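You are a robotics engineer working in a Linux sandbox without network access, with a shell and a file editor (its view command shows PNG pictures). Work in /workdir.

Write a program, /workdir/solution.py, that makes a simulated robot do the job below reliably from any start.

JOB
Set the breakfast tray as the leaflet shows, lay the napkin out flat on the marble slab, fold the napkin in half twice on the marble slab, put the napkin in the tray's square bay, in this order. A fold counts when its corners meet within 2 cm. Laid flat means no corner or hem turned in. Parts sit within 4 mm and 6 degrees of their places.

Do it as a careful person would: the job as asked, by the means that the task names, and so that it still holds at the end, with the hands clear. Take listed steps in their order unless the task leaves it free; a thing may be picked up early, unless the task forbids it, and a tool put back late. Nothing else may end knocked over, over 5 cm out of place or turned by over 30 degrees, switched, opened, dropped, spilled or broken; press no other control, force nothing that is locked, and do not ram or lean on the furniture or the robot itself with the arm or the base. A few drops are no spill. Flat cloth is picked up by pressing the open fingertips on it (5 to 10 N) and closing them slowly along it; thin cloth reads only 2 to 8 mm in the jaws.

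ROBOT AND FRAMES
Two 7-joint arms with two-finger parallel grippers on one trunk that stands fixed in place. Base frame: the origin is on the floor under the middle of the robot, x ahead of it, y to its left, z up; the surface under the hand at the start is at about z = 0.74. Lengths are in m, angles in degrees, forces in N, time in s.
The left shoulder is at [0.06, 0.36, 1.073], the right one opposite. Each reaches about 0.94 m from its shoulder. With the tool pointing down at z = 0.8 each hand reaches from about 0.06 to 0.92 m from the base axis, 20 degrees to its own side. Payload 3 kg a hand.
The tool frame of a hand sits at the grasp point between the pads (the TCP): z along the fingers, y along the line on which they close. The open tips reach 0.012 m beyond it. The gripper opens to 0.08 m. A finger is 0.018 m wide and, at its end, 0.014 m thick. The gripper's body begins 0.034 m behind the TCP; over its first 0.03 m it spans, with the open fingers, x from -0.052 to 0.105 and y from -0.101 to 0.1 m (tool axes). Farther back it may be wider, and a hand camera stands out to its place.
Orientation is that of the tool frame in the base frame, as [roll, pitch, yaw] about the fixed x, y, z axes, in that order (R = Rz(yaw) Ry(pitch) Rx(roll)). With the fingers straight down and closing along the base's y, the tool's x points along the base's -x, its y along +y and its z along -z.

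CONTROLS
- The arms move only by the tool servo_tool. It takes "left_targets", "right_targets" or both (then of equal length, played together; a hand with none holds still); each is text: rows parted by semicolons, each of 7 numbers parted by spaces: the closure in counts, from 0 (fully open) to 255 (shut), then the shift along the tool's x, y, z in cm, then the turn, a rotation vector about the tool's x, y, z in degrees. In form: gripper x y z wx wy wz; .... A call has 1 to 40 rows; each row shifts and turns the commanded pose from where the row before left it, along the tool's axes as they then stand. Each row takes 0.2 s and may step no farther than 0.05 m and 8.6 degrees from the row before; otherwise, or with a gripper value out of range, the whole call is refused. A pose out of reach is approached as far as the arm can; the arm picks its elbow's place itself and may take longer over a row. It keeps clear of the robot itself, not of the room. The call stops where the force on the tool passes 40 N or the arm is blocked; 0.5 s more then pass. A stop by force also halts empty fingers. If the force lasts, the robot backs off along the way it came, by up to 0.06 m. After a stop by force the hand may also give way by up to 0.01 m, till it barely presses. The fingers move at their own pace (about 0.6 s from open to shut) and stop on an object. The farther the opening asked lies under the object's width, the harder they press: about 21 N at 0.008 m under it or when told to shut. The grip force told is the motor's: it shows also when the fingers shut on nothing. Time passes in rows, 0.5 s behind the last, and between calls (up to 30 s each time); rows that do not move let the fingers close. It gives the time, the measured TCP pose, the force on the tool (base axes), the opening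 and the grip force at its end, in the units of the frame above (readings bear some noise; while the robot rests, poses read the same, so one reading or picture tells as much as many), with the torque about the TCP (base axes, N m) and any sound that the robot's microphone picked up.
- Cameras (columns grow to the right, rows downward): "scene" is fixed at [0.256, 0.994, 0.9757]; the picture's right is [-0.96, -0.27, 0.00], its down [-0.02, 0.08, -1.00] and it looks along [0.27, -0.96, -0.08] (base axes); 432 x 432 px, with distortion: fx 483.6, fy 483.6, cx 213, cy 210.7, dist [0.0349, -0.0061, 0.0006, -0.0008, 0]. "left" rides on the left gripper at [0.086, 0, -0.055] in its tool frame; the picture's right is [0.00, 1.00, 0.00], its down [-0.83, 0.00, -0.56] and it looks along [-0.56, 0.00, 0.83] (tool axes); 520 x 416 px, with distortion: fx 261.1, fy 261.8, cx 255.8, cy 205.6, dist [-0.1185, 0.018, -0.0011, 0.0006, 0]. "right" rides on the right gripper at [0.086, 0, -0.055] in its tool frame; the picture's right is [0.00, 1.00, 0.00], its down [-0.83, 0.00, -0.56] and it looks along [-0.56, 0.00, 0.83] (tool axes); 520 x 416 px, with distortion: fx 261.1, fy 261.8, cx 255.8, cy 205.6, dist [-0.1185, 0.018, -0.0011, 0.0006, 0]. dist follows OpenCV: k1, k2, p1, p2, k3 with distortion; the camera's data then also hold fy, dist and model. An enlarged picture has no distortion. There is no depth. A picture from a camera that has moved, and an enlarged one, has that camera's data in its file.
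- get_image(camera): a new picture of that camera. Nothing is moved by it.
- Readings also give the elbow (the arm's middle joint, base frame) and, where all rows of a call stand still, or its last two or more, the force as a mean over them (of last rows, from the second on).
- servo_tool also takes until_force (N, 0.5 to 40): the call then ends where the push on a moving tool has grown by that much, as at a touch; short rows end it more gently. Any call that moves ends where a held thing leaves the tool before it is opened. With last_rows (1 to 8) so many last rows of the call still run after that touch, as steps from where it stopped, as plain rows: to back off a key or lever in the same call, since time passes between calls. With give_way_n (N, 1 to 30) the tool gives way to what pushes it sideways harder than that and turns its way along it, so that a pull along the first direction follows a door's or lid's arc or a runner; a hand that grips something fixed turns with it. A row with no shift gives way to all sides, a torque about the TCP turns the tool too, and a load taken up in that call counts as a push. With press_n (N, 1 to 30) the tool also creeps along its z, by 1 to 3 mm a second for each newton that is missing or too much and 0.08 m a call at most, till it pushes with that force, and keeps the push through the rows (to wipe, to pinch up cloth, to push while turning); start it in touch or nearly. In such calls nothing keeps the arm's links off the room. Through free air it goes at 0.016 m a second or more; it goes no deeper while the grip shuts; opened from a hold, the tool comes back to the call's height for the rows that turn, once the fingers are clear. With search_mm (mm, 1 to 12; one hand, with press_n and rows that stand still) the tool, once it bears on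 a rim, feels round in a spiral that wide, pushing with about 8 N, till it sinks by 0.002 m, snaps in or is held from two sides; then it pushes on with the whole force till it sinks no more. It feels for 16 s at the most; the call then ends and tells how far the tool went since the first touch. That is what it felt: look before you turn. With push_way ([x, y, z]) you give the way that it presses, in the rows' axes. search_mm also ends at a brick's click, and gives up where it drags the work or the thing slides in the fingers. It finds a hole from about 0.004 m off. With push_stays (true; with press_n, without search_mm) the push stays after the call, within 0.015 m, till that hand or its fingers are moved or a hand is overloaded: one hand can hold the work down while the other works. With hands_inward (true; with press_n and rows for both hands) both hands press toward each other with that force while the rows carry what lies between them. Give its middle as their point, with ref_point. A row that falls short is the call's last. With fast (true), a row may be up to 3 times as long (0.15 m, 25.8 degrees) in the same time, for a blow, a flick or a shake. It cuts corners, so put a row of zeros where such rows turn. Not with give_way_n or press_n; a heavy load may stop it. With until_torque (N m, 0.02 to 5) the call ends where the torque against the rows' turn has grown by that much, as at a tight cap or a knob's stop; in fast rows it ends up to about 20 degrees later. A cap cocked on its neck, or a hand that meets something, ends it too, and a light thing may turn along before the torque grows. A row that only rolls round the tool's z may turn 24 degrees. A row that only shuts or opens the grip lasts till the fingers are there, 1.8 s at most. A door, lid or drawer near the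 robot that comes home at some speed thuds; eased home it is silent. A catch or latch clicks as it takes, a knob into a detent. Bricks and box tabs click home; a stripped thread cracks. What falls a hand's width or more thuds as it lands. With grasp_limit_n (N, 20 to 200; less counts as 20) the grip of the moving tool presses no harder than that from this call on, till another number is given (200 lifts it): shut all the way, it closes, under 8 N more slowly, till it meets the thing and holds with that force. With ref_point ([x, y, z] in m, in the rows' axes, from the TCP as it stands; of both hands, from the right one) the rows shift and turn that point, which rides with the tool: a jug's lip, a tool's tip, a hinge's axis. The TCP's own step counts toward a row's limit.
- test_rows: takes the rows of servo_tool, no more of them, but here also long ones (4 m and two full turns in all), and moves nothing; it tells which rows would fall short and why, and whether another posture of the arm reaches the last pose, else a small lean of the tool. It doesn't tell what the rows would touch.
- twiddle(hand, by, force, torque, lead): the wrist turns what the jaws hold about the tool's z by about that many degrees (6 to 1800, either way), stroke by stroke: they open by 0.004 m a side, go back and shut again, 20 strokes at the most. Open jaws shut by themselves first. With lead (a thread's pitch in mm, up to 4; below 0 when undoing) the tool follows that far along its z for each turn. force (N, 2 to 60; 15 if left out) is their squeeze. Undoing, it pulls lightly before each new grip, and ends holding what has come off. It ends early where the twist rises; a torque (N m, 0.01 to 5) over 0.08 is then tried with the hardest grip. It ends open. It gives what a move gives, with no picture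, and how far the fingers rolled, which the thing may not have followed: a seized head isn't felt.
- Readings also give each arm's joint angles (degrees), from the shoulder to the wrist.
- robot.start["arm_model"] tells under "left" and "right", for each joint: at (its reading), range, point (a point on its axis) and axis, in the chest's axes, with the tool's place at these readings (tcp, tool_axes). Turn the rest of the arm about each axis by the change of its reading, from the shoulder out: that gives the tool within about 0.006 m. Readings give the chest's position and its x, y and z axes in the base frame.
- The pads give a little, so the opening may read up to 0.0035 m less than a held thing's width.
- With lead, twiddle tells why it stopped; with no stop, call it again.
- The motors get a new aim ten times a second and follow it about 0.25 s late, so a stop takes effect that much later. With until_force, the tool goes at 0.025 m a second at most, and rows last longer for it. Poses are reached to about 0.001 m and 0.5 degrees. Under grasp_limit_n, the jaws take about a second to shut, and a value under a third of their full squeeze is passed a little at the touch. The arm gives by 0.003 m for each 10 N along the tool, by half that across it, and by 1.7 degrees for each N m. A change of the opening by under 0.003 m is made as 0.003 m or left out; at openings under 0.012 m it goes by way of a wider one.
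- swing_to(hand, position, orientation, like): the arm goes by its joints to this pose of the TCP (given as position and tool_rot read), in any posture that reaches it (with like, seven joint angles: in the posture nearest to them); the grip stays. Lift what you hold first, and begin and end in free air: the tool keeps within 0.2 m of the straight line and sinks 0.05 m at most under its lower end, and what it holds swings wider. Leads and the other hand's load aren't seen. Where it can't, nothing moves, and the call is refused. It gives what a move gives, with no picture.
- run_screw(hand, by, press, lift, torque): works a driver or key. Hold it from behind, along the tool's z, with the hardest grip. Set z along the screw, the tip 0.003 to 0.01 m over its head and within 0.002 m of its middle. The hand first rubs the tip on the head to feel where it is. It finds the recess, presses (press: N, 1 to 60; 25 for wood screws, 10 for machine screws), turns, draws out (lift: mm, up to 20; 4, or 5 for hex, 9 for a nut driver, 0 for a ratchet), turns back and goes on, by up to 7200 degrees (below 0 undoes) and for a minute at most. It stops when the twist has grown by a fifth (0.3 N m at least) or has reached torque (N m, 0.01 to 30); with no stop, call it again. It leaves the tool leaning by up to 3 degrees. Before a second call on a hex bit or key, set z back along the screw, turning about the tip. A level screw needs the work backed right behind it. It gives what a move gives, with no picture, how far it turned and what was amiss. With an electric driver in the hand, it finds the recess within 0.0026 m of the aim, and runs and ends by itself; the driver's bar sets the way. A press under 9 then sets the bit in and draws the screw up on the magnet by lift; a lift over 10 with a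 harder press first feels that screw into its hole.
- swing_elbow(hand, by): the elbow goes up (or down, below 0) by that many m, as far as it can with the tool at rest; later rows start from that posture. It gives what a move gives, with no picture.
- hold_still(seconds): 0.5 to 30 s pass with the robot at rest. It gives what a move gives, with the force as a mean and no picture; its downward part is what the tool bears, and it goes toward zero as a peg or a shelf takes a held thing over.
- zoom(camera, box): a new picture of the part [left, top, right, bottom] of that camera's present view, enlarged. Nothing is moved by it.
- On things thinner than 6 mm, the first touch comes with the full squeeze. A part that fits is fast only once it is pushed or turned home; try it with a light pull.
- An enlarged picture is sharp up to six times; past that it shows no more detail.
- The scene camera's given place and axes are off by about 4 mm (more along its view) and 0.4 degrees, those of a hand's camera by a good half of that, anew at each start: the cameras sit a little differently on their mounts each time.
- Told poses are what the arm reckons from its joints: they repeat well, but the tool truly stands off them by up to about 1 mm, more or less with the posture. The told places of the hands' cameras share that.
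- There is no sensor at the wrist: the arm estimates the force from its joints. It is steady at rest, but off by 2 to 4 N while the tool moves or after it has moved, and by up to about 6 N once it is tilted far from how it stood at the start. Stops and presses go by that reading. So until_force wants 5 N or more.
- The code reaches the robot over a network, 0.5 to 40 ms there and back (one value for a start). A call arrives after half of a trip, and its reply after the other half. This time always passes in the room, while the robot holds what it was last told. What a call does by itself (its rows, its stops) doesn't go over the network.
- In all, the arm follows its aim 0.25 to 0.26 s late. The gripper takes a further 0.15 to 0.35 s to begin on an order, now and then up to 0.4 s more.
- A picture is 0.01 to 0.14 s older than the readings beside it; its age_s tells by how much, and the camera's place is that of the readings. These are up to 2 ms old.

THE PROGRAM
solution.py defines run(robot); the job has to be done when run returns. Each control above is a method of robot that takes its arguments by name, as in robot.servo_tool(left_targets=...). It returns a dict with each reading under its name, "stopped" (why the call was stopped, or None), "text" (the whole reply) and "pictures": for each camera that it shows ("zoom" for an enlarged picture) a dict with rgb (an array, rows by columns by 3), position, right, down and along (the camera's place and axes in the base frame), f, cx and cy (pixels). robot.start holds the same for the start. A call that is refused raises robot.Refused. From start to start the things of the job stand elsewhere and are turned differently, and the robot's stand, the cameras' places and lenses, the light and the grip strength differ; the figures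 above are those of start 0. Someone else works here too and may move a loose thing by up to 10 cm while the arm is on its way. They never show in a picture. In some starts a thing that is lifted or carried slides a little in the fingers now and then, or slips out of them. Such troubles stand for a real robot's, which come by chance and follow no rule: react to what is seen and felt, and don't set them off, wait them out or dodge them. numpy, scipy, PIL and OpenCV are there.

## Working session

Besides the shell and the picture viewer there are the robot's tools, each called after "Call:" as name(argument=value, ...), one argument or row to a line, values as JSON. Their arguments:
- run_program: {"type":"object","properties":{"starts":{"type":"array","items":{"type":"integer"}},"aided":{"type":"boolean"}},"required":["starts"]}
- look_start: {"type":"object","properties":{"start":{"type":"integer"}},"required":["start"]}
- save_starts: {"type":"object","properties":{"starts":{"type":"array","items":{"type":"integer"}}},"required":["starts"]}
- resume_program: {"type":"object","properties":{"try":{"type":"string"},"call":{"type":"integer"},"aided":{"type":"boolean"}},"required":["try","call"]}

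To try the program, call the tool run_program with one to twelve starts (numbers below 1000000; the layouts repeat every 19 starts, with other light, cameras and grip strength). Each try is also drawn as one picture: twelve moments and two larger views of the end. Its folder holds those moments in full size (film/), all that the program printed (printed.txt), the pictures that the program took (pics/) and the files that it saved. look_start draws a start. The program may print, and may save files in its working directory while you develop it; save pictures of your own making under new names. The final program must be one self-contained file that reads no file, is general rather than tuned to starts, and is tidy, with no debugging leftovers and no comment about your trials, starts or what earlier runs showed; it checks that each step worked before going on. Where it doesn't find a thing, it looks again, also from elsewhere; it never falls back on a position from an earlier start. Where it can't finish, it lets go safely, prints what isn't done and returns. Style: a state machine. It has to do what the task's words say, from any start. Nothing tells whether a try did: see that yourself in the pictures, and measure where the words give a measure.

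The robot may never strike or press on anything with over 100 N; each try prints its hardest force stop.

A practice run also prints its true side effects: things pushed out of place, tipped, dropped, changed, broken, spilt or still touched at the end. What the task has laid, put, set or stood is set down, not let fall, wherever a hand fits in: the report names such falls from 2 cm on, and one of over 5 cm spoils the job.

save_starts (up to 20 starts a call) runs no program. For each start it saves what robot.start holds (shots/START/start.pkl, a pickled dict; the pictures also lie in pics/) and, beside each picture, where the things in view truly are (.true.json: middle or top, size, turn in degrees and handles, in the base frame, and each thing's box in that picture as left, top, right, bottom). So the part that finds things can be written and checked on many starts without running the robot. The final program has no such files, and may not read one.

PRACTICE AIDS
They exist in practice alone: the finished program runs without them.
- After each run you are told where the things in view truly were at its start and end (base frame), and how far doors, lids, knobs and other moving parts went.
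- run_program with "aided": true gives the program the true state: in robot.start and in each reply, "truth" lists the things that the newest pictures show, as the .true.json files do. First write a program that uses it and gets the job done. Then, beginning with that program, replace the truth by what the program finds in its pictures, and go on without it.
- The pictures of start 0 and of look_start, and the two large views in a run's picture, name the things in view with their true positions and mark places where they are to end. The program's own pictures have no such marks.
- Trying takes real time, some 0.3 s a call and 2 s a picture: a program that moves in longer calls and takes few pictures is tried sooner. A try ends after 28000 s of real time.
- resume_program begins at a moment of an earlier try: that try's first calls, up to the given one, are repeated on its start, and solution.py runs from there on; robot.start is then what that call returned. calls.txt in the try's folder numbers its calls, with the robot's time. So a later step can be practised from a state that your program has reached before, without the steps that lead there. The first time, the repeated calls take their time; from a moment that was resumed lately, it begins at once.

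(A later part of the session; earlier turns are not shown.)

Call:
run_program(
  starts=[190,191,192,193,194,195,196,197,198,199,200,201],
  aided=true,
)

```text
start 190: the program ran to its end; ended at 540 s after 345 calls; force stops 0; side effects: none; picture: runs/055_start190/film.png
truly, at the start (base frame, m): blue coffee beaker middle [0.46, 0.215, 0.773], turned 96.0 degrees; small honey pot middle [0.704, 0.304, 0.766], turned 170.0 degrees; yellow egg cup middle [0.799, 0.211, 0.763], turned -121.0 degrees; boiled egg middle [0.585, 0.213, 0.767], turned -59.0 degrees; salt shaker middle [0.571, 0.343, 0.769], turned -16.0 degrees; pepper shaker middle [0.379, 0.354, 0.769], turned -150.0 degrees; green butter pot middle [0.323, 0.207, 0.754], turned -157.0 degrees; napkin middle [0.409, -0.063, 0.755], its own corners [[0.443, -0.031, 0.741], [0.498, -0.092, 0.759], [0.437, -0.183, 0.741], [0.303, 0.031, 0.743]], 33% lying open; marble slab top [0.495, -0.06, 0.74], turned 90.0 degrees; tray's square bay top [0.421, -0.406, 0.747], turned -90.0 degrees; wooden egg rest middle [0.46, 0.32, 0.749], turned -90.0 degrees; breakfast leaflet middle [0.738, -0.061, 0.873], turned -94.0 degrees; red feeder roof middle [0.525, 0.5, 0.78], turned 0.0 degrees; fat ball middle [0.355, 0.45, 0.781], turned -90.0 degrees; breakfast tray middle [0.488, -0.406, 0.756], turned -90.0 degrees; fat ball middle [0.355, 0.53, 0.781], turned -90.0 degrees
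truly, at the end (base frame, m): blue coffee beaker middle [0.626, -0.477, 0.78], turned 118.0 degrees; small honey pot middle [0.704, 0.304, 0.766], turned 170.0 degrees; yellow egg cup middle [0.61, -0.406, 0.77], turned -123.0 degrees; boiled egg middle [0.61, -0.406, 0.802], turned 180.0 degrees; salt shaker middle [0.571, 0.343, 0.769], turned -16.0 degrees; pepper shaker middle [0.554, -0.475, 0.776], turned 106.0 degrees; green butter pot middle [0.323, 0.207, 0.754], turned -157.0 degrees; napkin middle [0.409, -0.063, 0.755], its own corners [[0.443, -0.031, 0.741], [0.498, -0.092, 0.759], [0.437, -0.183, 0.741], [0.303, 0.031, 0.743]], 33% lying open; marble slab top [0.495, -0.06, 0.74], turned 90.0 degrees; tray's square bay top [0.421, -0.406, 0.747], turned -90.0 degrees; breakfast tray middle [0.488, -0.406, 0.756], turned -90.0 degrees; clear sight tube middle [0.585, -0.605, 0.774], turned -90.0 degrees; cork stopper middle [0.515, -0.603, 0.765], turned -90.0 degrees; level float middle [0.44, -0.605, 0.785], turned -90.0 degrees; fat ball middle [0.355, 0.53, 0.781], turned -90.0 degrees; fat ball middle [0.355, 0.61, 0.781], turned -90.0 degrees

start 191: the program ran to its end; ended at 443 s after 315 calls; force stops 0; side effects: none; picture: runs/055_start191/film.png
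truly, at the start (base frame, m): blue coffee beaker middle [0.672, 0.2, 0.773], turned -5.0 degrees; small honey pot middle [0.672, 0.307, 0.766], turned 75.0 degrees; yellow egg cup middle [0.588, 0.185, 0.763], turned -89.0 degrees; boiled egg middle [0.45, 0.362, 0.767], turned 161.0 degrees; salt shaker middle [0.512, 0.217, 0.769], turned 134.0 degrees; pepper shaker middle [0.744, 0.307, 0.769], turned 138.0 degrees; green butter pot middle [0.451, 0.226, 0.754], turned -135.0 degrees; napkin middle [0.537, -0.094, 0.753], its own corners [[0.565, -0.07, 0.74], [0.629, -0.139, 0.75], [0.541, -0.24, 0.741], [0.404, -0.033, 0.742]], 35% lying open; marble slab top [0.595, -0.06, 0.74], turned 90.0 degrees; tray's square bay top [0.521, -0.406, 0.747], turned -90.0 degrees; wooden egg rest middle [0.56, 0.32, 0.749], turned -90.0 degrees; breakfast tray middle [0.588, -0.406, 0.756], turned -90.0 degrees; fat ball middle [0.455, 0.45, 0.781], turned -90.0 degrees; breakfast leaflet middle [0.821, -0.058, 0.873], turned -88.0 degrees; red feeder roof middle [0.625, 0.5, 0.78], turned 0.0 degrees; fat ball middle [0.455, 0.53, 0.781], turned -90.0 degrees
truly, at the end (base frame, m): blue coffee beaker middle [0.672, 0.2, 0.773], turned -5.0 degrees; small honey pot middle [0.725, -0.334, 0.773], turned 143.0 degrees; yellow egg cup middle [0.712, -0.406, 0.77], turned -94.0 degrees; boiled egg middle [0.45, 0.362, 0.767], turned 161.0 degrees; salt shaker middle [0.512, 0.217, 0.769], turned 134.0 degrees; pepper shaker middle [0.744, 0.307, 0.769], turned 138.0 degrees; green butter pot middle [0.652, -0.406, 0.761], turned -3.0 degrees; napkin middle [0.537, -0.094, 0.751], its own corners [[0.565, -0.069, 0.74], [0.63, -0.138, 0.75], [0.541, -0.24, 0.741],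 [0.402, -0.034, 0.742]], 36% lying open; marble slab top [0.595, -0.06, 0.74], turned 90.0 degrees; tray's square bay top [0.521, -0.406, 0.747], turned -90.0 degrees; breakfast tray middle [0.588, -0.406, 0.756], turned -90.0 degrees; cork stopper middle [0.615, -0.603, 0.765], turned -90.0 degrees; level float middle [0.54, -0.605, 0.785], turned -90.0 degrees; fat ball middle [0.455, 0.53, 0.781], turned -90.0 degrees; fat ball middle [0.455, 0.61, 0.781], turned -90.0 degrees; fat ball middle [0.455, 0.45, 0.781], turned -90.0 degrees

start 192: the program ran to its end; ended at 455 s after 312 calls; force stops 0; side effects: none; picture: runs/055_start192/film.png
truly, at the start (base frame, m): blue coffee beaker middle [0.672, 0.186, 0.773], turned 3.0 degrees; small honey pot middle [0.627, 0.346, 0.766], turned 31.0 degrees; yellow egg cup middle [0.807, 0.224, 0.763], turned 154.0 degrees; boiled egg middle [0.515, 0.178, 0.767], turned 150.0 degrees; salt shaker middle [0.61, 0.202, 0.769], turned -177.0 degrees; pepper shaker middle [0.435, 0.189, 0.769], turned -88.0 degrees; green butter pot middle [0.377, 0.278, 0.754], turned 22.0 degrees; napkin middle [0.513, -0.109, 0.757], its own corners [[0.552, -0.064, 0.741], [0.596, -0.12, 0.759], [0.563, -0.176, 0.749], [0.392, -0.033, 0.741]], 31% lying open; marble slab top [0.545, -0.06, 0.74], turned 90.0 degrees; tray's square bay top [0.471, -0.406, 0.747], turned -90.0 degrees; breakfast tray middle [0.538, -0.406, 0.756], turned -90.0 degrees; wooden egg rest middle [0.51, 0.32, 0.749], turned -90.0 degrees; fat ball middle [0.405, 0.45, 0.781], turned -90.0 degrees; breakfast leaflet middle [0.826, -0.055, 0.873], turned -89.0 degrees; red feeder roof middle [0.575, 0.5, 0.78], turned 0.0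 degrees; fat ball middle [0.405, 0.53, 0.781], turned -90.0 degrees
truly, at the end (base frame, m): blue coffee beaker middle [0.672, 0.186, 0.773], turned 3.0 degrees; small honey pot middle [0.674, -0.334, 0.773], turned 95.0 degrees; yellow egg cup middle [0.66, -0.405, 0.77], turned 109.0 degrees; boiled egg middle [0.515, 0.178, 0.767], turned 150.0 degrees; salt shaker middle [0.605, -0.336, 0.776], turned -138.0 degrees; pepper shaker middle [0.435, 0.189, 0.769], turned -88.0 degrees; napkin middle [0.513, -0.109, 0.757], its own corners [[0.552, -0.064, 0.741], [0.596, -0.12, 0.759], [0.563, -0.176, 0.749], [0.392, -0.033, 0.741]], 31% lying open; marble slab top [0.545, -0.06, 0.74], turned 90.0 degrees; tray's square bay top [0.471, -0.406, 0.747], turned -90.0 degrees; breakfast tray middle [0.538, -0.406, 0.756], turned -90.0 degrees; clear sight tube middle [0.635, -0.605, 0.774], turned -90.0 degrees; cork stopper middle [0.565, -0.603, 0.765], turned -90.0 degrees; level float middle [0.49, -0.605, 0.785], turned -90.0 degrees; fat ball middle [0.405, 0.53, 0.781], turned -90.0 degrees; fat ball middle [0.405, 0.61, 0.781], turned -90.0 degrees; slotted plant pot middle [0.405, -0.61, 0.771], turned -90.0 degrees

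start 193: the program ran to its end; ended at 361 s after 242 calls; force stops 0; side effects: none; picture: runs/055_start193/film.png
truly, at the start (base frame, m): blue coffee beaker middle [0.788, 0.339, 0.773], turned 45.0 degrees; small honey pot middle [0.689, 0.232, 0.766], turned 94.0 degrees; yellow egg cup middle [0.587, 0.296, 0.763], turned -83.0 degrees; boiled egg middle [0.428, 0.276, 0.767], turned 45.0 degrees; salt shaker middle [0.414, 0.415, 0.769], turned 1.0 degrees; pepper shaker middle [0.497, 0.419, 0.769], turned -18.0 degrees; green butter pot middle [0.529, 0.227, 0.754], turned 25.0 degrees; napkin middle [0.565, 0.051, 0.757], its own corners [[0.599, 0.079, 0.74], [0.652, 0.034, 0.771], [0.554, -0.026, 0.741], [0.473, 0.147, 0.742]], 33% lying open; marble slab top [0.595, -0.01, 0.74], turned 90.0 degrees; tray's square bay top [0.521, -0.356, 0.747], turned -90.0 degrees; wooden egg rest middle [0.56, 0.37, 0.749], turned -90.0 degrees; fat ball middle [0.455, 0.5, 0.781], turned -90.0 degrees; breakfast tray middle [0.588, -0.356, 0.756], turned -90.0 degrees; red feeder roof middle [0.625, 0.55, 0.78], turned 0.0 degrees; fat ball middle [0.455, 0.58, 0.781], turned -90.0 degrees; breakfast leaflet middle [0.854, -0.005, 0.873], turned -91.0 degrees
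truly, at the end (base frame, m): blue coffee beaker middle [0.788, 0.339, 0.773], turned 45.0 degrees; small honey pot middle [0.726, -0.284, 0.773], turned -26.0 degrees; yellow egg cup middle [0.712, -0.356, 0.77], turned 136.0 degrees; boiled egg middle [0.428, 0.276, 0.767], turned 45.0 degrees; salt shaker middle [0.414, 0.415, 0.769], turned 1.0 degrees; pepper shaker middle [0.497, 0.419, 0.769], turned -18.0 degrees; green butter pot middle [0.651, -0.357, 0.761], turned 12.0 degrees; napkin middle [0.565, 0.051, 0.756], its own corners [[0.599, 0.079, 0.74], [0.652, 0.033, 0.77], [0.544, -0.018, 0.742], [0.473, 0.147, 0.742]], 32% lying open; marble slab top [0.595, -0.01, 0.74], turned 90.0 degrees; tray's square bay top [0.521, -0.356, 0.747], turned -90.0 degrees; breakfast tray middle [0.588, -0.356, 0.756], turned -90.0 degrees; clear sight tube middle [0.685, -0.555, 0.774], turned -90.0 degrees; cork stopper middle [0.615, -0.553, 0.765], turned -90.0 degrees; level float middle [0.54, -0.555, 0.785], turned -90.0 degrees; fat ball middle [0.455, 0.58, 0.781], turned -90.0 degrees; fat ball middle [0.455, 0.5, 0.781], turned -90.0 degrees

start 194: the program ran to its end; ended at 226 s after 158 calls; force stops 0; side effects: none; picture: runs/055_start194/film.png
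truly, at the start (base frame, m): blue coffee beaker middle [0.742, 0.414, 0.773], turned -73.0 degrees; small honey pot middle [0.644, 0.435, 0.766], turned 94.0 degrees; yellow egg cup middle [0.421, 0.345, 0.763], turned 30.0 degrees; boiled egg middle [0.739, 0.501, 0.767], turned 53.0 degrees; salt shaker middle [0.387, 0.495, 0.769], turned -3.0 degrees; pepper shaker middle [0.602, 0.37, 0.769], turned 33.0 degrees; green butter pot middle [0.365, 0.44, 0.754], turned 70.0 degrees; napkin middle [0.522, 0.062, 0.757], its own corners [[0.542, 0.096, 0.741], [0.621, 0.05, 0.767], [0.554, -0.043, 0.741], [0.385, 0.116, 0.741]], 37% lying open; marble slab top [0.545, 0.09, 0.74], turned 90.0 degrees; tray's square bay top [0.471, -0.256, 0.747], turned -90.0 degrees; breakfast leaflet middle [0.787, 0.093, 0.873], turned -92.0 degrees; wooden egg rest middle [0.51, 0.47, 0.749], turned -90.0 degrees; breakfast tray middle [0.538, -0.256, 0.756], turned -90.0 degrees; fat ball middle [0.405, 0.6, 0.781], turned -90.0 degrees; red feeder roof middle [0.575, 0.65, 0.78], turned 0.0 degrees; fat ball middle [0.405, 0.68, 0.781], turned -90.0 degrees
truly, at the end (base frame, m): blue coffee beaker middle [0.742, 0.414, 0.773], turned -73.0 degrees; small honey pot middle [0.58, 0.433, 0.766], turned 92.0 degrees; yellow egg cup middle [0.661, -0.256, 0.77], turned -17.0 degrees; boiled egg middle [0.739, 0.501, 0.767], turned 53.0 degrees; salt shaker middle [0.387, 0.495, 0.769], turned -3.0 degrees; pepper shaker middle [0.602, 0.37, 0.769], turned 33.0 degrees; green butter pot middle [0.602, -0.255, 0.761], turned -82.0 degrees; napkin middle [0.522, 0.062, 0.757], its own corners [[0.542, 0.096, 0.741], [0.621, 0.05, 0.767], [0.554, -0.043, 0.741], [0.385,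 0.116, 0.741]], 37% lying open; tray's square bay top [0.471, -0.256, 0.747], turned -90.0 degrees; breakfast tray middle [0.538, -0.256, 0.756], turned -90.0 degrees; clear sight tube middle [0.635, -0.455, 0.774], turned -90.0 degrees; cork stopper middle [0.565, -0.453, 0.765], turned -90.0 degrees; level float middle [0.49, -0.455, 0.785], turned -90.0 degrees; fat ball middle [0.405, 0.6, 0.781], turned -90.0 degrees; slotted plant pot middle [0.405, -0.46, 0.771], turned -90.0 degrees; fat ball middle [0.405, 0.68, 0.781], turned -90.0 degrees

start 195: the program ran to its end; ended at 810 s after 588 calls; force stops 0; side effects: none; picture: runs/055_start195/film.png
truly, at the start (base frame, m): blue coffee beaker middle [0.81, 0.248, 0.773], turned 38.0 degrees; small honey pot middle [0.751, 0.333, 0.766], turned -120.0 degrees; yellow egg cup middle [0.634, 0.227, 0.763], turned -93.0 degrees; boiled egg middle [0.71, 0.234, 0.767], turned -140.0 degrees; salt shaker middle [0.544, 0.224, 0.769], turned 178.0 degrees; pepper shaker middle [0.489, 0.233, 0.769], turned -145.0 degrees; green butter pot middle [0.444, 0.177, 0.754], turned 81.0 degrees; napkin middle [0.638, -0.044, 0.756], its own corners [[0.654, -0.016, 0.741], [0.733, -0.039, 0.743], [0.705, -0.144, 0.742], [0.497, 0.008, 0.741]], 34% lying open; marble slab top [0.645, -0.06, 0.74], turned 90.0 degrees; tray's square bay top [0.571, -0.406, 0.747], turned -90.0 degrees; wooden egg rest middle [0.61, 0.32, 0.749], turned -90.0 degrees; fat ball middle [0.505, 0.45, 0.781], turned -90.0 degrees; breakfast tray middle [0.638, -0.406, 0.756], turned -90.0 degrees; red feeder roof middle [0.675, 0.5, 0.78], turned 0.0 degrees; fat ball middle [0.505, 0.53, 0.781], turned -90.0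 degrees; slotted plant pot middle [0.505, -0.61, 0.771], turned -90.0 degrees
truly, at the end (base frame, m): blue coffee beaker middle [0.517, 0.1, 0.765], turned -20.0 degrees; small honey pot middle [0.751, 0.333, 0.766], turned -120.0 degrees; yellow egg cup middle [0.76, -0.406, 0.77], turned -139.0 degrees; boiled egg middle [0.673, 0.2, 0.76], turned 105.0 degrees; salt shaker middle [0.544, 0.224, 0.769], turned 178.0 degrees; pepper shaker middle [0.533, 0.17, 0.769], turned -139.0 degrees; green butter pot middle [0.444, 0.177, 0.754], turned 81.0 degrees; napkin middle [0.638, -0.044, 0.756], its own corners [[0.654, -0.016, 0.741], [0.733, -0.039, 0.743], [0.705, -0.144, 0.742], [0.497, 0.008, 0.741]], 34% lying open; marble slab top [0.645, -0.06, 0.74], turned 90.0 degrees; tray's square bay top [0.571, -0.406, 0.747], turned -90.0 degrees; wooden egg rest middle [0.61, 0.32, 0.749], turned -90.0 degrees; red feeder roof middle [0.675, 0.5, 0.78], turned 0.0 degrees; fat ball middle [0.505, 0.45, 0.781], turned -90.0 degrees; slotted plant pot middle [0.505, -0.61, 0.771], turned -90.0 degrees; breakfast leaflet middle [0.913, -0.038, 0.873], turned -89.0 degrees; slotted plant pot middle [0.505, -0.693, 0.771], turned -90.0 degrees

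start 196: the program ran to its end; ended at 825 s after 554 calls; force stops 0; side effects: none; picture: runs/055_start196/film.png
truly, at the start (base frame, m): blue coffee beaker middle [0.737, 0.303, 0.773], turned 148.0 degrees; small honey pot middle [0.827, 0.339, 0.766], turned 22.0 degrees; yellow egg cup middle [0.624, 0.276, 0.763], turned 163.0 degrees; boiled egg middle [0.533, 0.246, 0.767], turned 13.0 degrees; salt shaker middle [0.69, 0.405, 0.769], turned -18.0 degrees; pepper shaker middle [0.488, 0.315, 0.769], turned 83.0 degrees; green butter pot middle [0.478, 0.37, 0.754], turned 176.0 degrees; napkin middle [0.621, -0.013, 0.755], its own corners [[0.653, 0.0, 0.741], [0.675, -0.08, 0.741], [0.563, -0.176, 0.741], [0.544, 0.111, 0.741]], 40% lying open; marble slab top [0.645, -0.01, 0.74], turned 90.0 degrees; tray's square bay top [0.571, -0.356, 0.747], turned -90.0 degrees; fat ball middle [0.505, 0.66, 0.781], turned -90.0 degrees; fat ball middle [0.505, 0.58, 0.781], turned -90.0 degrees; short roof peg middle [0.5, 0.747, 0.767], turned -90.0 degrees; short roof peg middle [0.545, 0.747, 0.767], turned -90.0 degrees; fat ball middle [0.505, 0.5, 0.781], turned -90.0 degrees; breakfast tray middle [0.638, -0.356, 0.756], turned -90.0 degrees
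truly, at the end (base frame, m): blue coffee beaker middle [0.737, 0.303, 0.773], turned 148.0 degrees; small honey pot middle [0.827, 0.339, 0.766], turned 22.0 degrees; yellow egg cup middle [0.761, -0.356, 0.77], turned 117.0 degrees; boiled egg middle [0.761, -0.356, 0.802], turned 75.0 degrees; salt shaker middle [0.69, 0.405, 0.769], turned -18.0 degrees; pepper shaker middle [0.568, -0.016, 0.755], turned 23.0 degrees; green butter pot middle [0.699, -0.357, 0.761], turned 21.0 degrees; napkin middle [0.621, -0.013, 0.753], its own corners [[0.653, 0.0, 0.741], [0.675, -0.08, 0.741], [0.563, -0.176, 0.741], [0.541, 0.109, 0.741]], 39% lying open; marble slab top [0.645, -0.01, 0.74], turned 90.0 degrees; tray's square bay top [0.571, -0.356, 0.747], turned -90.0 degrees; breakfast tray middle [0.638, -0.356, 0.756], turned -90.0 degrees; cork stopper middle [0.665, -0.553, 0.765], turned -90.0 degrees; clear sight tube middle [0.735, -0.555, 0.774], turned -90.0 degrees; level float middle [0.59, -0.555, 0.785], turned -90.0 degrees; slotted plant pot middle [0.505, -0.56, 0.771], turned -90.0 degrees; red feeder roof middle [0.675, 0.55, 0.78], turned 0.0 degrees

start 197: the program ran to its end; ended at 619 s after 411 calls; force stops 0; side effects: none; picture: runs/055_start197/film.png
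truly, at the start (base frame, m): blue coffee beaker middle [0.793, 0.245, 0.773], turned 3.0 degrees; small honey pot middle [0.454, 0.31, 0.766], turned 166.0 degrees; yellow egg cup middle [0.704, 0.204, 0.763], turned 140.0 degrees; boiled egg middle [0.671, 0.292, 0.767], turned -22.0 degrees; salt shaker middle [0.493, 0.371, 0.769], turned 16.0 degrees; pepper shaker middle [0.427, 0.217, 0.769], turned 45.0 degrees; green butter pot middle [0.591, 0.216, 0.754], turned 87.0 degrees; napkin middle [0.581, -0.077, 0.755], its own corners [[0.612, -0.044, 0.741], [0.671, -0.105, 0.741], [0.61, -0.187, 0.744], [0.451, 0.006, 0.741]], 36% lying open; marble slab top [0.595, -0.06, 0.74], turned 90.0 degrees; tray's square bay top [0.521, -0.406, 0.747], turned -90.0 degrees; breakfast tray middle [0.588, -0.406, 0.756], turned -90.0 degrees; wooden egg rest middle [0.56, 0.32, 0.749], turned -90.0 degrees; clear sight tube middle [0.685, -0.605, 0.774], turned -90.0 degrees; cork stopper middle [0.615, -0.603, 0.765], turned -90.0 degrees; breakfast leaflet middle [0.887, -0.06, 0.873], turned -90.0 degrees; level float middle [0.54, -0.605, 0.785], turned -90.0 degrees
truly, at the end (base frame, m): blue coffee beaker middle [0.734, -0.48, 0.78], turned -138.0 degrees; small honey pot middle [0.454, 0.31, 0.766], turned 166.0 degrees; yellow egg cup middle [0.714, -0.408, 0.77], turned 112.0 degrees; boiled egg middle [0.714, -0.408, 0.802], turned 17.0 degrees; salt shaker middle [0.493, 0.371, 0.769], turned 16.0 degrees; pepper shaker middle [0.662, -0.482, 0.776], turned 74.0 degrees; green butter pot middle [0.591, 0.216, 0.754], turned 87.0 degrees; napkin middle [0.581, -0.077, 0.755], its own corners [[0.612, -0.044, 0.741], [0.671, -0.105, 0.741], [0.61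, -0.187, 0.744], [0.451, 0.006, 0.741]], 36% lying open; tray's square bay top [0.525, -0.417, 0.747], turned -88.0 degrees; breakfast tray middle [0.592, -0.414, 0.756], turned -88.0 degrees; clear sight tube middle [0.685, -0.605, 0.774], turned -90.0 degrees; cork stopper middle [0.615, -0.603, 0.765], turned -90.0 degrees; level float middle [0.54, -0.605, 0.785], turned -90.0 degrees; fat ball middle [0.455, 0.53, 0.781], turned -90.0 degrees; fat ball middle [0.455, 0.61, 0.781], turned -90.0 degrees; fat ball middle [0.455, 0.45, 0.781], turned -90.0 degrees

start 198: the program ran to its end; ended at 854 s after 559 calls; force stops 0; side effects: none; picture: runs/055_start198/film.png
truly, at the start (base frame, m): blue coffee beaker middle [0.757, 0.23, 0.773], turned 67.0 degrees; small honey pot middle [0.475, 0.257, 0.766], turned -92.0 degrees; yellow egg cup middle [0.727, 0.346, 0.763], turned -162.0 degrees; boiled egg middle [0.647, 0.236, 0.767], turned 109.0 degrees; salt shaker middle [0.576, 0.249, 0.769], turned 47.0 degrees; pepper shaker middle [0.534, 0.413, 0.769], turned -35.0 degrees; green butter pot middle [0.467, 0.365, 0.754], turned -56.0 degrees; napkin middle [0.64, -0.015, 0.755], its own corners [[0.679, 0.011, 0.741], [0.732, -0.07, 0.762], [0.636, -0.119, 0.741], [0.548, 0.088, 0.741]], 36% lying open; marble slab top [0.645, -0.01, 0.74], turned 90.0 degrees; tray's square bay top [0.571, -0.356, 0.747], turned -90.0 degrees; breakfast tray middle [0.638, -0.356, 0.756], turned -90.0 degrees; wooden egg rest middle [0.61, 0.37, 0.749], turned -90.0 degrees; fat ball middle [0.505, 0.5, 0.781], turned -90.0 degrees; red feeder roof middle [0.675, 0.55, 0.78], turned 0.0 degrees; fat ball middle [0.505, 0.58, 0.781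], turned -90.0 degrees; level float middle [0.59, -0.555, 0.785], turned -90.0 degrees
truly, at the end (base frame, m): blue coffee beaker middle [0.757, 0.23, 0.773], turned 67.0 degrees; small honey pot middle [0.475, 0.257, 0.766], turned -92.0 degrees; yellow egg cup middle [0.76, -0.356, 0.77], turned 154.0 degrees; boiled egg middle [0.656, 0.01, 0.761], turned 5.0 degrees; salt shaker middle [0.576, 0.249, 0.769], turned 47.0 degrees; pepper shaker middle [0.668, 0.138, 0.755], turned 125.0 degrees; green butter pot middle [0.573, 0.062, 0.755], turned -171.0 degrees; napkin middle [0.638, -0.014, 0.751], its own corners [[0.679, 0.011, 0.741], [0.713, -0.103, 0.741], [0.639, -0.13, 0.741], [0.548, 0.088, 0.741]], 38% lying open; marble slab top [0.645, -0.01, 0.74], turned 90.0 degrees; tray's square bay top [0.571, -0.356, 0.747], turned -90.0 degrees; breakfast tray middle [0.638, -0.356, 0.756], turned -90.0 degrees; fat ball middle [0.505, 0.58, 0.781], turned -90.0 degrees; fat ball middle [0.505, 0.5, 0.781], turned -90.0 degrees; fat ball middle [0.505, 0.66, 0.781], turned -90.0 degrees; cork stopper middle [0.665, -0.553, 0.765], turned -90.0 degrees; clear sight tube middle [0.735, -0.555, 0.774], turned -90.0 degrees

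start 199: the program ran to its end; ended at 718 s after 501 calls; force stops 0; side effects: none; picture: runs/055_start199/film.png
truly, at the start (base frame, m): blue coffee beaker middle [0.734, 0.238, 0.773], turned 49.0 degrees; small honey pot middle [0.581, 0.313, 0.766], turned -177.0 degrees; yellow egg cup middle [0.604, 0.179, 0.763], turned 91.0 degrees; boiled egg middle [0.411, 0.304, 0.767], turned 22.0 degrees; salt shaker middle [0.406, 0.202, 0.769], turned -167.0 degrees; green butter pot middle [0.339, 0.187, 0.754], turned -107.0 degrees; napkin middle [0.444, -0.107, 0.754], its own corners [[0.47, -0.066, 0.741], [0.533, -0.131, 0.742], [0.438, -0.238, 0.741], [0.295, -0.041, 0.741]], 40% lying open; marble slab top [0.495, -0.06, 0.74], turned 90.0 degrees; tray's square bay top [0.421, -0.406, 0.747], turned -90.0 degrees; wooden egg rest middle [0.46, 0.32, 0.749], turned -90.0 degrees; breakfast leaflet middle [0.764, -0.063, 0.873], turned -86.0 degrees; breakfast tray middle [0.488, -0.406, 0.756], turned -90.0 degrees
truly, at the end (base frame, m): blue coffee beaker middle [0.491, 0.026, 0.765], turned 145.0 degrees; small honey pot middle [0.581, 0.313, 0.766], turned -177.0 degrees; yellow egg cup middle [0.611, -0.407, 0.77], turned 76.0 degrees; boiled egg middle [0.52, 0.198, 0.76], turned 97.0 degrees; salt shaker middle [0.438, -0.171, 0.755], turned 116.0 degrees; green butter pot middle [0.339, 0.187, 0.754], turned -107.0 degrees; napkin middle [0.444, -0.106, 0.752], its own corners [[0.47, -0.067, 0.741], [0.533, -0.132, 0.742], [0.437, -0.239, 0.741], [0.294, -0.042, 0.741]], 40% lying open; marble slab top [0.495, -0.06, 0.74], turned 90.0 degrees; tray's square bay top [0.421, -0.406, 0.747], turned -90.0 degrees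; fat ball middle [0.355, 0.53, 0.781], turned -90.0 degrees; fat ball middle [0.355, 0.61, 0.781], turned -90.0 degrees; level float middle [0.44, -0.605, 0.785], turned -90.0 degrees; slotted plant pot middle [0.355, -0.61, 0.771], turned -90.0 degrees; red feeder roof middle [0.525, 0.5, 0.78], turned 0.0 degrees; cork stopper middle [0.515, -0.603, 0.765], turned -90.0 degrees; slotted plant pot middle [0.355, -0.693, 0.771], turned -90.0 degrees

start 200: the program ran to its end; ended at 478 s after 325 calls; force stops 0; side effects: none; picture: runs/055_start200/film.png
truly, at the start (base frame, m): blue coffee beaker middle [0.683, 0.288, 0.773], turned -123.0 degrees; small honey pot middle [0.837, 0.403, 0.766], turned -150.0 degrees; yellow egg cup middle [0.565, 0.287, 0.763], turned -112.0 degrees; boiled egg middle [0.578, 0.421, 0.772], turned -108.0 degrees; salt shaker middle [0.663, 0.413, 0.769], turned 47.0 degrees; pepper shaker middle [0.763, 0.352, 0.769], turned 172.0 degrees; green butter pot middle [0.411, 0.303, 0.754], turned -161.0 degrees; napkin middle [0.606, 0.014, 0.755], its own corners [[0.626, 0.041, 0.741], [0.688, -0.016, 0.741], [0.604, -0.111, 0.741], [0.472, 0.086, 0.741]], 37% lying open; marble slab top [0.595, 0.04, 0.74], turned 90.0 degrees; tray's square bay top [0.521, -0.306, 0.747], turned -90.0 degrees; breakfast tray middle [0.588, -0.306, 0.756], turned -90.0 degrees; wooden egg rest middle [0.578, 0.421, 0.749], turned -108.0 degrees; fat ball middle [0.455, 0.55, 0.781], turned -90.0 degrees; level float middle [0.54, -0.505, 0.785], turned -90.0 degrees; slotted plant pot middle [0.455, -0.51, 0.771], turned -90.0 degrees; cork stopper middle [0.615, -0.503, 0.765], turned -90.0 degrees
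truly, at the end (base frame, m): blue coffee beaker middle [0.683, 0.288, 0.773], turned -123.0 degrees; small honey pot middle [0.725, -0.234, 0.773], turned 123.0 degrees; yellow egg cup middle [0.711, -0.306, 0.77], turned -176.0 degrees; boiled egg middle [0.578, 0.421, 0.772], turned -108.0 degrees; salt shaker middle [0.663, 0.413, 0.769], turned 47.0 degrees; pepper shaker middle [0.763, 0.352, 0.769], turned 172.0 degrees; green butter pot middle [0.651, -0.306, 0.761], turned 58.0 degrees; napkin middle [0.606, 0.014, 0.755], its own corners [[0.626, 0.041, 0.741], [0.688, -0.016, 0.741], [0.604, -0.111, 0.741], [0.472, 0.086, 0.741]], 37% lying open; marble slab top [0.595, 0.04, 0.74], turned 90.0 degrees; tray's square bay top [0.521, -0.306, 0.747], turned -90.0 degrees; breakfast tray middle [0.588, -0.306, 0.756], turned -90.0 degrees; clear sight tube middle [0.685, -0.505, 0.774], turned -90.0 degrees; level float middle [0.54, -0.505, 0.785], turned -90.0 degrees; fat ball middle [0.455, 0.55, 0.781], turned -90.0 degrees; fat ball middle [0.455, 0.63, 0.781], turned -90.0 degrees; slotted plant pot middle [0.455, -0.51, 0.771], turned -90.0 degrees

start 201: the program ran to its end; ended at 315 s after 214 calls; force stops 0; side effects: none; picture: runs/055_start201/film.png
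truly, at the start (base frame, m): blue coffee beaker middle [0.659, 0.195, 0.773], turned -113.0 degrees; small honey pot middle [0.793, 0.238, 0.766], turned 173.0 degrees; yellow egg cup middle [0.545, 0.133, 0.763], turned 20.0 degrees; boiled egg middle [0.455, 0.139, 0.767], turned -95.0 degrees; salt shaker middle [0.344, 0.288, 0.769], turned -51.0 degrees; pepper shaker middle [0.437, 0.24, 0.769], turned -164.0 degrees; green butter pot middle [0.372, 0.205, 0.754], turned -31.0 degrees; napkin middle [0.489, -0.18, 0.757], its own corners [[0.507, -0.141, 0.741], [0.588, -0.185, 0.768], [0.512, -0.279, 0.741], [0.342, -0.117, 0.741]], 36% lying open; marble slab top [0.545, -0.11, 0.74], turned 90.0 degrees; tray's square bay top [0.471, -0.456, 0.747], turned -90.0 degrees; breakfast tray middle [0.538, -0.456, 0.756], turned -90.0 degrees; wooden egg rest middle [0.51, 0.27, 0.749], turned -90.0 degrees; red feeder roof middle [0.575, 0.45, 0.78], turned 0.0 degrees; fat ball middle [0.405, 0.4, 0.781], turned -90.0 degrees; breakfast leaflet middle [0.834, -0.031, 0.873], turned -91.0 degrees; fat ball middle [0.405, 0.48, 0.781], turned -90.0 degrees
truly, at the end (base frame, m): blue coffee beaker middle [0.676, -0.529, 0.78], turned -131.0 degrees; small honey pot middle [0.793, 0.238, 0.766], turned 173.0 degrees; yellow egg cup middle [0.661, -0.456, 0.77], turned -17.0 degrees; boiled egg middle [0.455, 0.139, 0.767], turned -95.0 degrees; salt shaker middle [0.386, 0.243, 0.769], turned -49.0 degrees; pepper shaker middle [0.437, 0.24, 0.769], turned -164.0 degrees; green butter pot middle [0.372, 0.205, 0.754], turned -31.0 degrees; napkin middle [0.489, -0.18, 0.757], its own corners [[0.507, -0.141, 0.741], [0.588, -0.185, 0.768], [0.512, -0.279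, 0.741], [0.342, -0.117, 0.741]], 36% lying open; marble slab top [0.545, -0.11, 0.74], turned 90.0 degrees; tray's square bay top [0.471, -0.456, 0.747], turned -90.0 degrees; breakfast tray middle [0.538, -0.456, 0.756], turned -90.0 degrees; clear sight tube middle [0.635, -0.655, 0.774], turned -90.0 degrees; cork stopper middle [0.565, -0.653, 0.765], turned -90.0 degrees; level float middle [0.49, -0.655, 0.785], turned -90.0 degrees; fat ball middle [0.405, 0.56, 0.781], turned -90.0 degrees; fat ball middle [0.405, 0.48, 0.781], turned -90.0 degrees
```

```bash
cd /workdir; for s in 190 191 192 193 194; do echo "#### $s"; grep -E "TOPPLED|TRUTH|ORDER|fallen|lying|righting|Trouble|CRASH|Gave|^== RIGHT|topple|HARD" runs/055_start$s/log.txt | cut -c1-230; done
```

```text
#### 190
TOPPLED pepper shaker [0.3603 0.0776] -83.80272669165399
  TRUTH {'name': 'pepper shaker', 'centre': [0.36, 0.067, 0.755], 'size': [0.03, 0.03, 0.058], 'yaw': -174.0, 'tilt': 90, 'foot_top_z': [0.735, 0.776]}
TOPPLED egg [0.4937 0.0616] -52.47654591554651
  TRUTH {'name': 'boiled egg', 'centre': [0.502, 0.049, 0.76], 'size': [0.042, 0.042, 0.054], 'yaw': 180.0, 'tilt': 102, 'foot_top_z': [0.729, 0.791]}
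TOPPLED beaker [0.4525 0.191 ] -72.87431917124297
  TRUTH {'name': 'blue coffee beaker', 'centre': [0.475, 0.212, 0.765], 'size': [0.055, 0.055, 0.066], 'yaw': 168.0, 'tilt': 86, 'foot_top_z': [0.73, 0.8]}
ORDER ('egg cup', 'egg', 'beaker', 'pepper shaker') 122.7
  fallen 106 egg [0.4848 0.0714 0.7627] [ 0.6179 -0.7782 -0.1121] 0.42
  fallen 106 beaker [0.4777 0.1804 0.7612] [-0.0915  0.9918  0.0897] 0.41
  fallen 106 pepper shaker [0.3618 0.0402 0.753 ] [-0.0984  0.9949  0.0212] 0.39
== RIGHT_PART 247.6
  lying (array([0.486 , 0.0708, 0.7641]), array([ 0.6183, -0.7688, -0.1634]), np.float64(0.784)) (array([0.5178, 0.0303, 0.7556]), array([-0.6053,  0.7807,  0.1553]), np.float64(0.752))
  TRUTH {'name': 'boiled egg', 'centre': [0.502, 0.049, 0.76], 'size': [0.042, 0.042, 0.054], 'yaw': -179.0, 'tilt': 102, 'foot_top_z': [0.729, 0.791]}
  righting left False [  0.502    0.0508   0.7648 -51.1926  -0.       0.    ] [   0.5636    0.0814    0.7661 -149.0234   -4.8389    8.0607]
  TRUTH {'name': 'boiled egg', 'centre': [0.561, 0.079, 0.76], 'size': [0.042, 0.042, 0.054], 'yaw': 132.0, 'tilt': 87, 'foot_top_z': [0.733, 0.788]}
== RIGHT_PART 293.3
  lying (array([0.584 , 0.0944, 0.7594]), array([-0.8494, -0.5277,  0.0115]), np.float64(0.794)) (array([0.5396, 0.067 , 0.7601]), array([ 0.8559,  0.5171, -0.0088]), np.float64(0.775))
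  TRUTH {'name': 'boiled egg', 'centre': [0.561, 0.079, 0.76], 'size': [0.042, 0.042, 0.054], 'yaw': 132.0, 'tilt': 87, 'foot_top_z': [0.733, 0.788]}
  righting left True [   0.5585    0.0785    0.7626 -148.1492   29.024   -46.7184] [   0.4843    0.0828    0.7701 -120.      -29.7407   17.1708]
  TRUTH {'name': 'boiled egg', 'centre': [0.484, 0.08, 0.767], 'size': [0.042, 0.042, 0.054], 'yaw': -135.0, 'tilt': 0, 'foot_top_z': [0.74, 0.794]}
== RIGHT_PART 365.7
  lying (array([0.4776, 0.1808, 0.7617]), array([-0.0858,  0.9921,  0.0919]), np.float64(0.75)) (array([0.4712, 0.248 , 0.7725]), array([ 0.0966, -0.9657, -0.241 ]), np.float64(0.673))
  TRUTH {'name': 'blue coffee beaker', 'centre': [0.475, 0.212, 0.765], 'size': [0.055, 0.055, 0.066], 'yaw': 168.0, 'tilt': 86, 'foot_top_z': [0.73, 0.8]}
  righting left True [  0.4731   0.2325   0.7708 -85.0581 -24.9071  -2.1536] [  0.5247   0.1244   0.7925  60.     -51.7238  29.8627]
  TRUTH {'name': 'blue coffee beaker', 'centre': [0.525, 0.121, 0.773], 'size': [0.055, 0.055, 0.066], 'yaw': -107.0, 'tilt': 0, 'foot_top_z': [0.74, 0.806]}
== RIGHT_PART 451.7
  lying (array([0.3634, 0.0406, 0.7527]), array([-0.0934,  0.9935,  0.0647]), np.float64(0.718)) (array([0.3579, 0.0961, 0.7549]), array([ 0.1049, -0.9945,  0.0038]), np.float64(0.751))
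  TRUTH {'name': 'pepper shaker', 'centre': [0.36, 0.067, 0.755], 'size': [0.03, 0.03, 0.058], 'yaw': -174.0, 'tilt': 90, 'foot_top_z': [0.735, 0.776]}
  righting left True [  0.3627   0.0505   0.7583 -83.9784  49.7241   5.2452] [   0.5254    0.1223    0.7858 -150.      -19.8916   34.4532]
  TRUTH {'name': 'pepper shaker', 'centre': [0.523, 0.119, 0.769], 'size': [0.03, 0.03, 0.058], 'yaw': 150.0, 'tilt': 0, 'foot_top_z': [0.74, 0.798]}
#### 191
TOPPLED egg cup [0.5453 0.0662] 54.82556975138101
  TRUTH {'name': 'yellow egg cup', 'centre': [0.516, 0.023, 0.763], 'size': [0.049, 0.049, 0.046], 'yaw': -3.0, 'tilt': 0, 'foot_top_z': [0.74, 0.786]}
TOPPLED honey pot [0.4556 0.1129] 55.64309182200171
  TRUTH {'name': 'small honey pot', 'centre': [0.462, 0.121, 0.762], 'size': [0.044, 0.044, 0.052], 'yaw': 146.0, 'tilt': 90, 'foot_top_z': [0.732, 0.792]}
TOPPLED butter pot [ 0.538  -0.0417] -2.931592943909834
  TRUTH {'name': 'green butter pot', 'centre': [0.53, -0.042, 0.758], 'size': [0.034, 0.034, 0.028], 'yaw': -99.0, 'tilt': 87, 'foot_top_z': [0.737, 0.779]}
ORDER ('egg cup', 'honey pot', 'butter pot') 138.0
  fallen 106 honey pot [0.4755 0.1425 0.7606] [-0.538  -0.8429  0.0044] 0.48
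  fallen 106 butter pot [ 0.5434 -0.0425  0.758 ] [-0.9971  0.0433  0.0619] 0.26
== RIGHT_PART 221.2
  lying (array([0.4758, 0.1424, 0.7608]), array([-0.5489, -0.8357,  0.0171]), np.float64(0.811)) (array([0.4475, 0.0992, 0.7612]), array([0.5491, 0.8358, 0.0004]), np.float64(0.817))
  TRUTH {'name': 'small honey pot', 'centre': [0.462, 0.121, 0.762], 'size': [0.044, 0.044, 0.052], 'yaw': 146.0, 'tilt': 90, 'foot_top_z': [0.732, 0.792]}
  righting left False [ 0.4667  0.1285  0.7662 56.6967 -0.      0.    ] [   0.4636    0.0792    0.7671 -184.8233   -0.002    -0.0243]
  TRUTH {'name': 'small honey pot', 'centre': [0.468, 0.069, 0.762], 'size': [0.044, 0.044, 0.052], 'yaw': -95.0, 'tilt': 90, 'foot_top_z': [0.738, 0.786]}
== RIGHT_PART 268.7
  lying (array([0.4936, 0.0665, 0.7616]), array([-0.9958,  0.0913, -0.0078]), np.float64(0.793)) (array([0.4422, 0.0713, 0.7603]), array([ 0.9946, -0.0947,  0.0424]), np.float64(0.79))
  TRUTH {'name': 'small honey pot', 'centre': [0.468, 0.069, 0.762], 'size': [0.044, 0.044, 0.052], 'yaw': -95.0, 'tilt': 90, 'foot_top_z': [0.738, 0.786]}
  righting left True [  0.4567   0.0699   0.7659  -5.2403  -2.2833 -24.8955] [   0.4195    0.1167    0.7771 -150.       32.7231  -56.6781]
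  TRUTH {'name': 'small honey pot', 'centre': [0.424, 0.119, 0.766], 'size': [0.044, 0.044, 0.052], 'yaw': 127.0, 'tilt': 0, 'foot_top_z': [0.74, 0.792]}
== RIGHT_PART 342.1
  lying (array([ 0.5443, -0.0455,  0.758 ]), array([-0.9885,  0.1477,  0.033 ]), np.float64(0.78)) (array([ 0.5155, -0.0414,  0.7593]), array([ 0.9871, -0.134 , -0.0872]), np.float64(0.743))
  TRUTH {'name': 'green butter pot', 'centre': [0.53, -0.042, 0.758], 'size': [0.034, 0.034, 0.028], 'yaw': -99.0, 'tilt': 87, 'foot_top_z': [0.737, 0.779]}
  righting right True [  0.5185  -0.0417   0.7616 171.5016  -8.128  -54.3961] [  0.4213   0.0804   0.7662 -30.     -16.5541 -28.6726]
  TRUTH {'name': 'green butter pot', 'centre': [0.423, 0.078, 0.754], 'size': [0.034, 0.034, 0.028], 'yaw': 41.0, 'tilt': 0, 'foot_top_z': [0.74, 0.768]}
#### 192
TOPPLED salt shaker [0.4645 0.0732] -53.513381680484486
  TRUTH {'name': 'salt shaker', 'centre': [0.47, 0.069, 0.755], 'size': [0.03, 0.03, 0.058], 'yaw': -144.0, 'tilt': 90, 'foot_top_z': [0.738, 0.772]}
TOPPLED egg cup [0.5467 0.0313] -88.9697011040098
  TRUTH {'name': 'yellow egg cup', 'centre': [0.545, 0.063, 0.763], 'size': [0.049, 0.049, 0.046], 'yaw': 154.0, 'tilt': 0, 'foot_top_z': [0.74, 0.786]}
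TOPPLED honey pot [0.5797 0.0467] 2.072139036053727
  TRUTH {'name': 'small honey pot', 'centre': [0.613, 0.348, 0.766], 'size': [0.044, 0.044, 0.052], 'yaw': 35.0, 'tilt': 0, 'foot_top_z': [0.74, 0.792]}
ORDER ('egg cup', 'honey pot', 'salt shaker') 115.2
  fallen 106 salt shaker [0.6406 0.4143 0.7528] [-1.      0.0036  0.0014] 0.23
== RIGHT_PART 260.4
  lying (array([0.6346, 0.4128, 0.7527]), array([-0.9998,  0.0175,  0.0073]), np.float64(0.53)) (array([0.5783, 0.414 , 0.7526]), array([ 0.9998, -0.0197,  0.0099]), np.float64(0.529))
  TRUTH {'name': 'salt shaker', 'centre': [0.47, 0.069, 0.755], 'size': [0.03, 0.03, 0.058], 'yaw': -144.0, 'tilt': 90, 'foot_top_z': [0.738, 0.772]}
Trouble while standing a fallen part up: no hand can get at the fallen salt shaker.
  fallen 119 salt shaker [0.4519 0.0925 0.7537] [ 0.5911 -0.8064  0.0173] 0.26
== RIGHT_PART 339.4
  lying (array([0.4525, 0.0921, 0.7544]), array([ 0.5891, -0.8081,  0.0027]), np.float64(0.547)) (array([0.4846, 0.0479, 0.7544]), array([-0.5899,  0.8075, -0.0014]), np.float64(0.517))
  TRUTH {'name': 'salt shaker', 'centre': [0.47, 0.069, 0.755], 'size': [0.03, 0.03, 0.058], 'yaw': -144.0, 'tilt': 90, 'foot_top_z': [0.738, 0.772]}
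  righting left True [  0.4795   0.055    0.7577 -53.9095  40.4044  29.4531] [  0.6503   0.3173   0.7858  60.      34.5069 -19.9226]
  TRUTH {'name': 'salt shaker', 'centre': [0.653, 0.322, 0.769], 'size': [0.03, 0.03, 0.058], 'yaw': -109.0, 'tilt': 0, 'foot_top_z': [0.74, 0.798]}
#### 193
TOPPLED egg cup [ 0.5324 -0.1074] -90.10948781613891
  TRUTH {'name': 'yellow egg cup', 'centre': [0.533, -0.068, 0.767], 'size': [0.049, 0.049, 0.046], 'yaw': -150.0, 'tilt': 14, 'foot_top_z': [0.737, 0.798]}
TOPPLED honey pot [0.5937 0.1643] -105.40273030180296
  TRUTH {'name': 'small honey pot', 'centre': [0.595, 0.174, 0.762], 'size': [0.044, 0.044, 0.052], 'yaw': -14.0, 'tilt': 90, 'foot_top_z': [0.732, 0.792]}
TOPPLED butter pot [0.5608 0.2685] 15.533571254981183
  TRUTH {'name': 'green butter pot', 'centre': [0.604, 0.281, 0.754], 'size': [0.034, 0.034, 0.028], 'yaw': 86.0, 'tilt': 0, 'foot_top_z': [0.74, 0.768]}
ORDER ('egg cup', 'honey pot', 'butter pot') 122.2
  fallen 106 honey pot [0.6018 0.2003 0.7618] [-0.2229 -0.9746  0.0209] 0.43
== RIGHT_PART 212.3
  lying (array([0.6016, 0.2   , 0.7613]), array([-0.237 , -0.9715,  0.0074]), np.float64(0.773)) (array([0.5896, 0.1496, 0.7612]), array([0.23  , 0.9732, 0.0076]), np.float64(0.789))
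  TRUTH {'name': 'small honey pot', 'centre': [0.595, 0.174, 0.762], 'size': [0.044, 0.044, 0.052], 'yaw': -14.0, 'tilt': 90, 'foot_top_z': [0.732, 0.792]}
  righting left True [   0.598     0.1853    0.7662 -103.2969  -19.4638    4.5999] [   0.4201   -0.1104    0.7767 -180.        0.      -69.5637]
  TRUTH {'name': 'small honey pot', 'centre': [0.426, -0.111, 0.766], 'size': [0.044, 0.044, 0.052], 'yaw': -56.0, 'tilt': 0, 'foot_top_z': [0.74, 0.792]}
#### 194
TOPPLED egg cup [0.4674 0.2125] 1.4072968470049005
  TRUTH {'name': 'yellow egg cup', 'centre': [0.505, 0.199, 0.763], 'size': [0.049, 0.049, 0.046], 'yaw': 59.0, 'tilt': 0, 'foot_top_z': [0.74, 0.786]}
topple honey pot the honey pot is not where it was
TOPPLED butter pot [0.5213 0.2997] -77.51649651092403
  TRUTH {'name': 'green butter pot', 'centre': [0.511, 0.345, 0.754], 'size': [0.034, 0.034, 0.028], 'yaw': -53.0, 'tilt': 0, 'foot_top_z': [0.74, 0.768]}
ORDER ('egg cup', 'butter pot') 114.7
```

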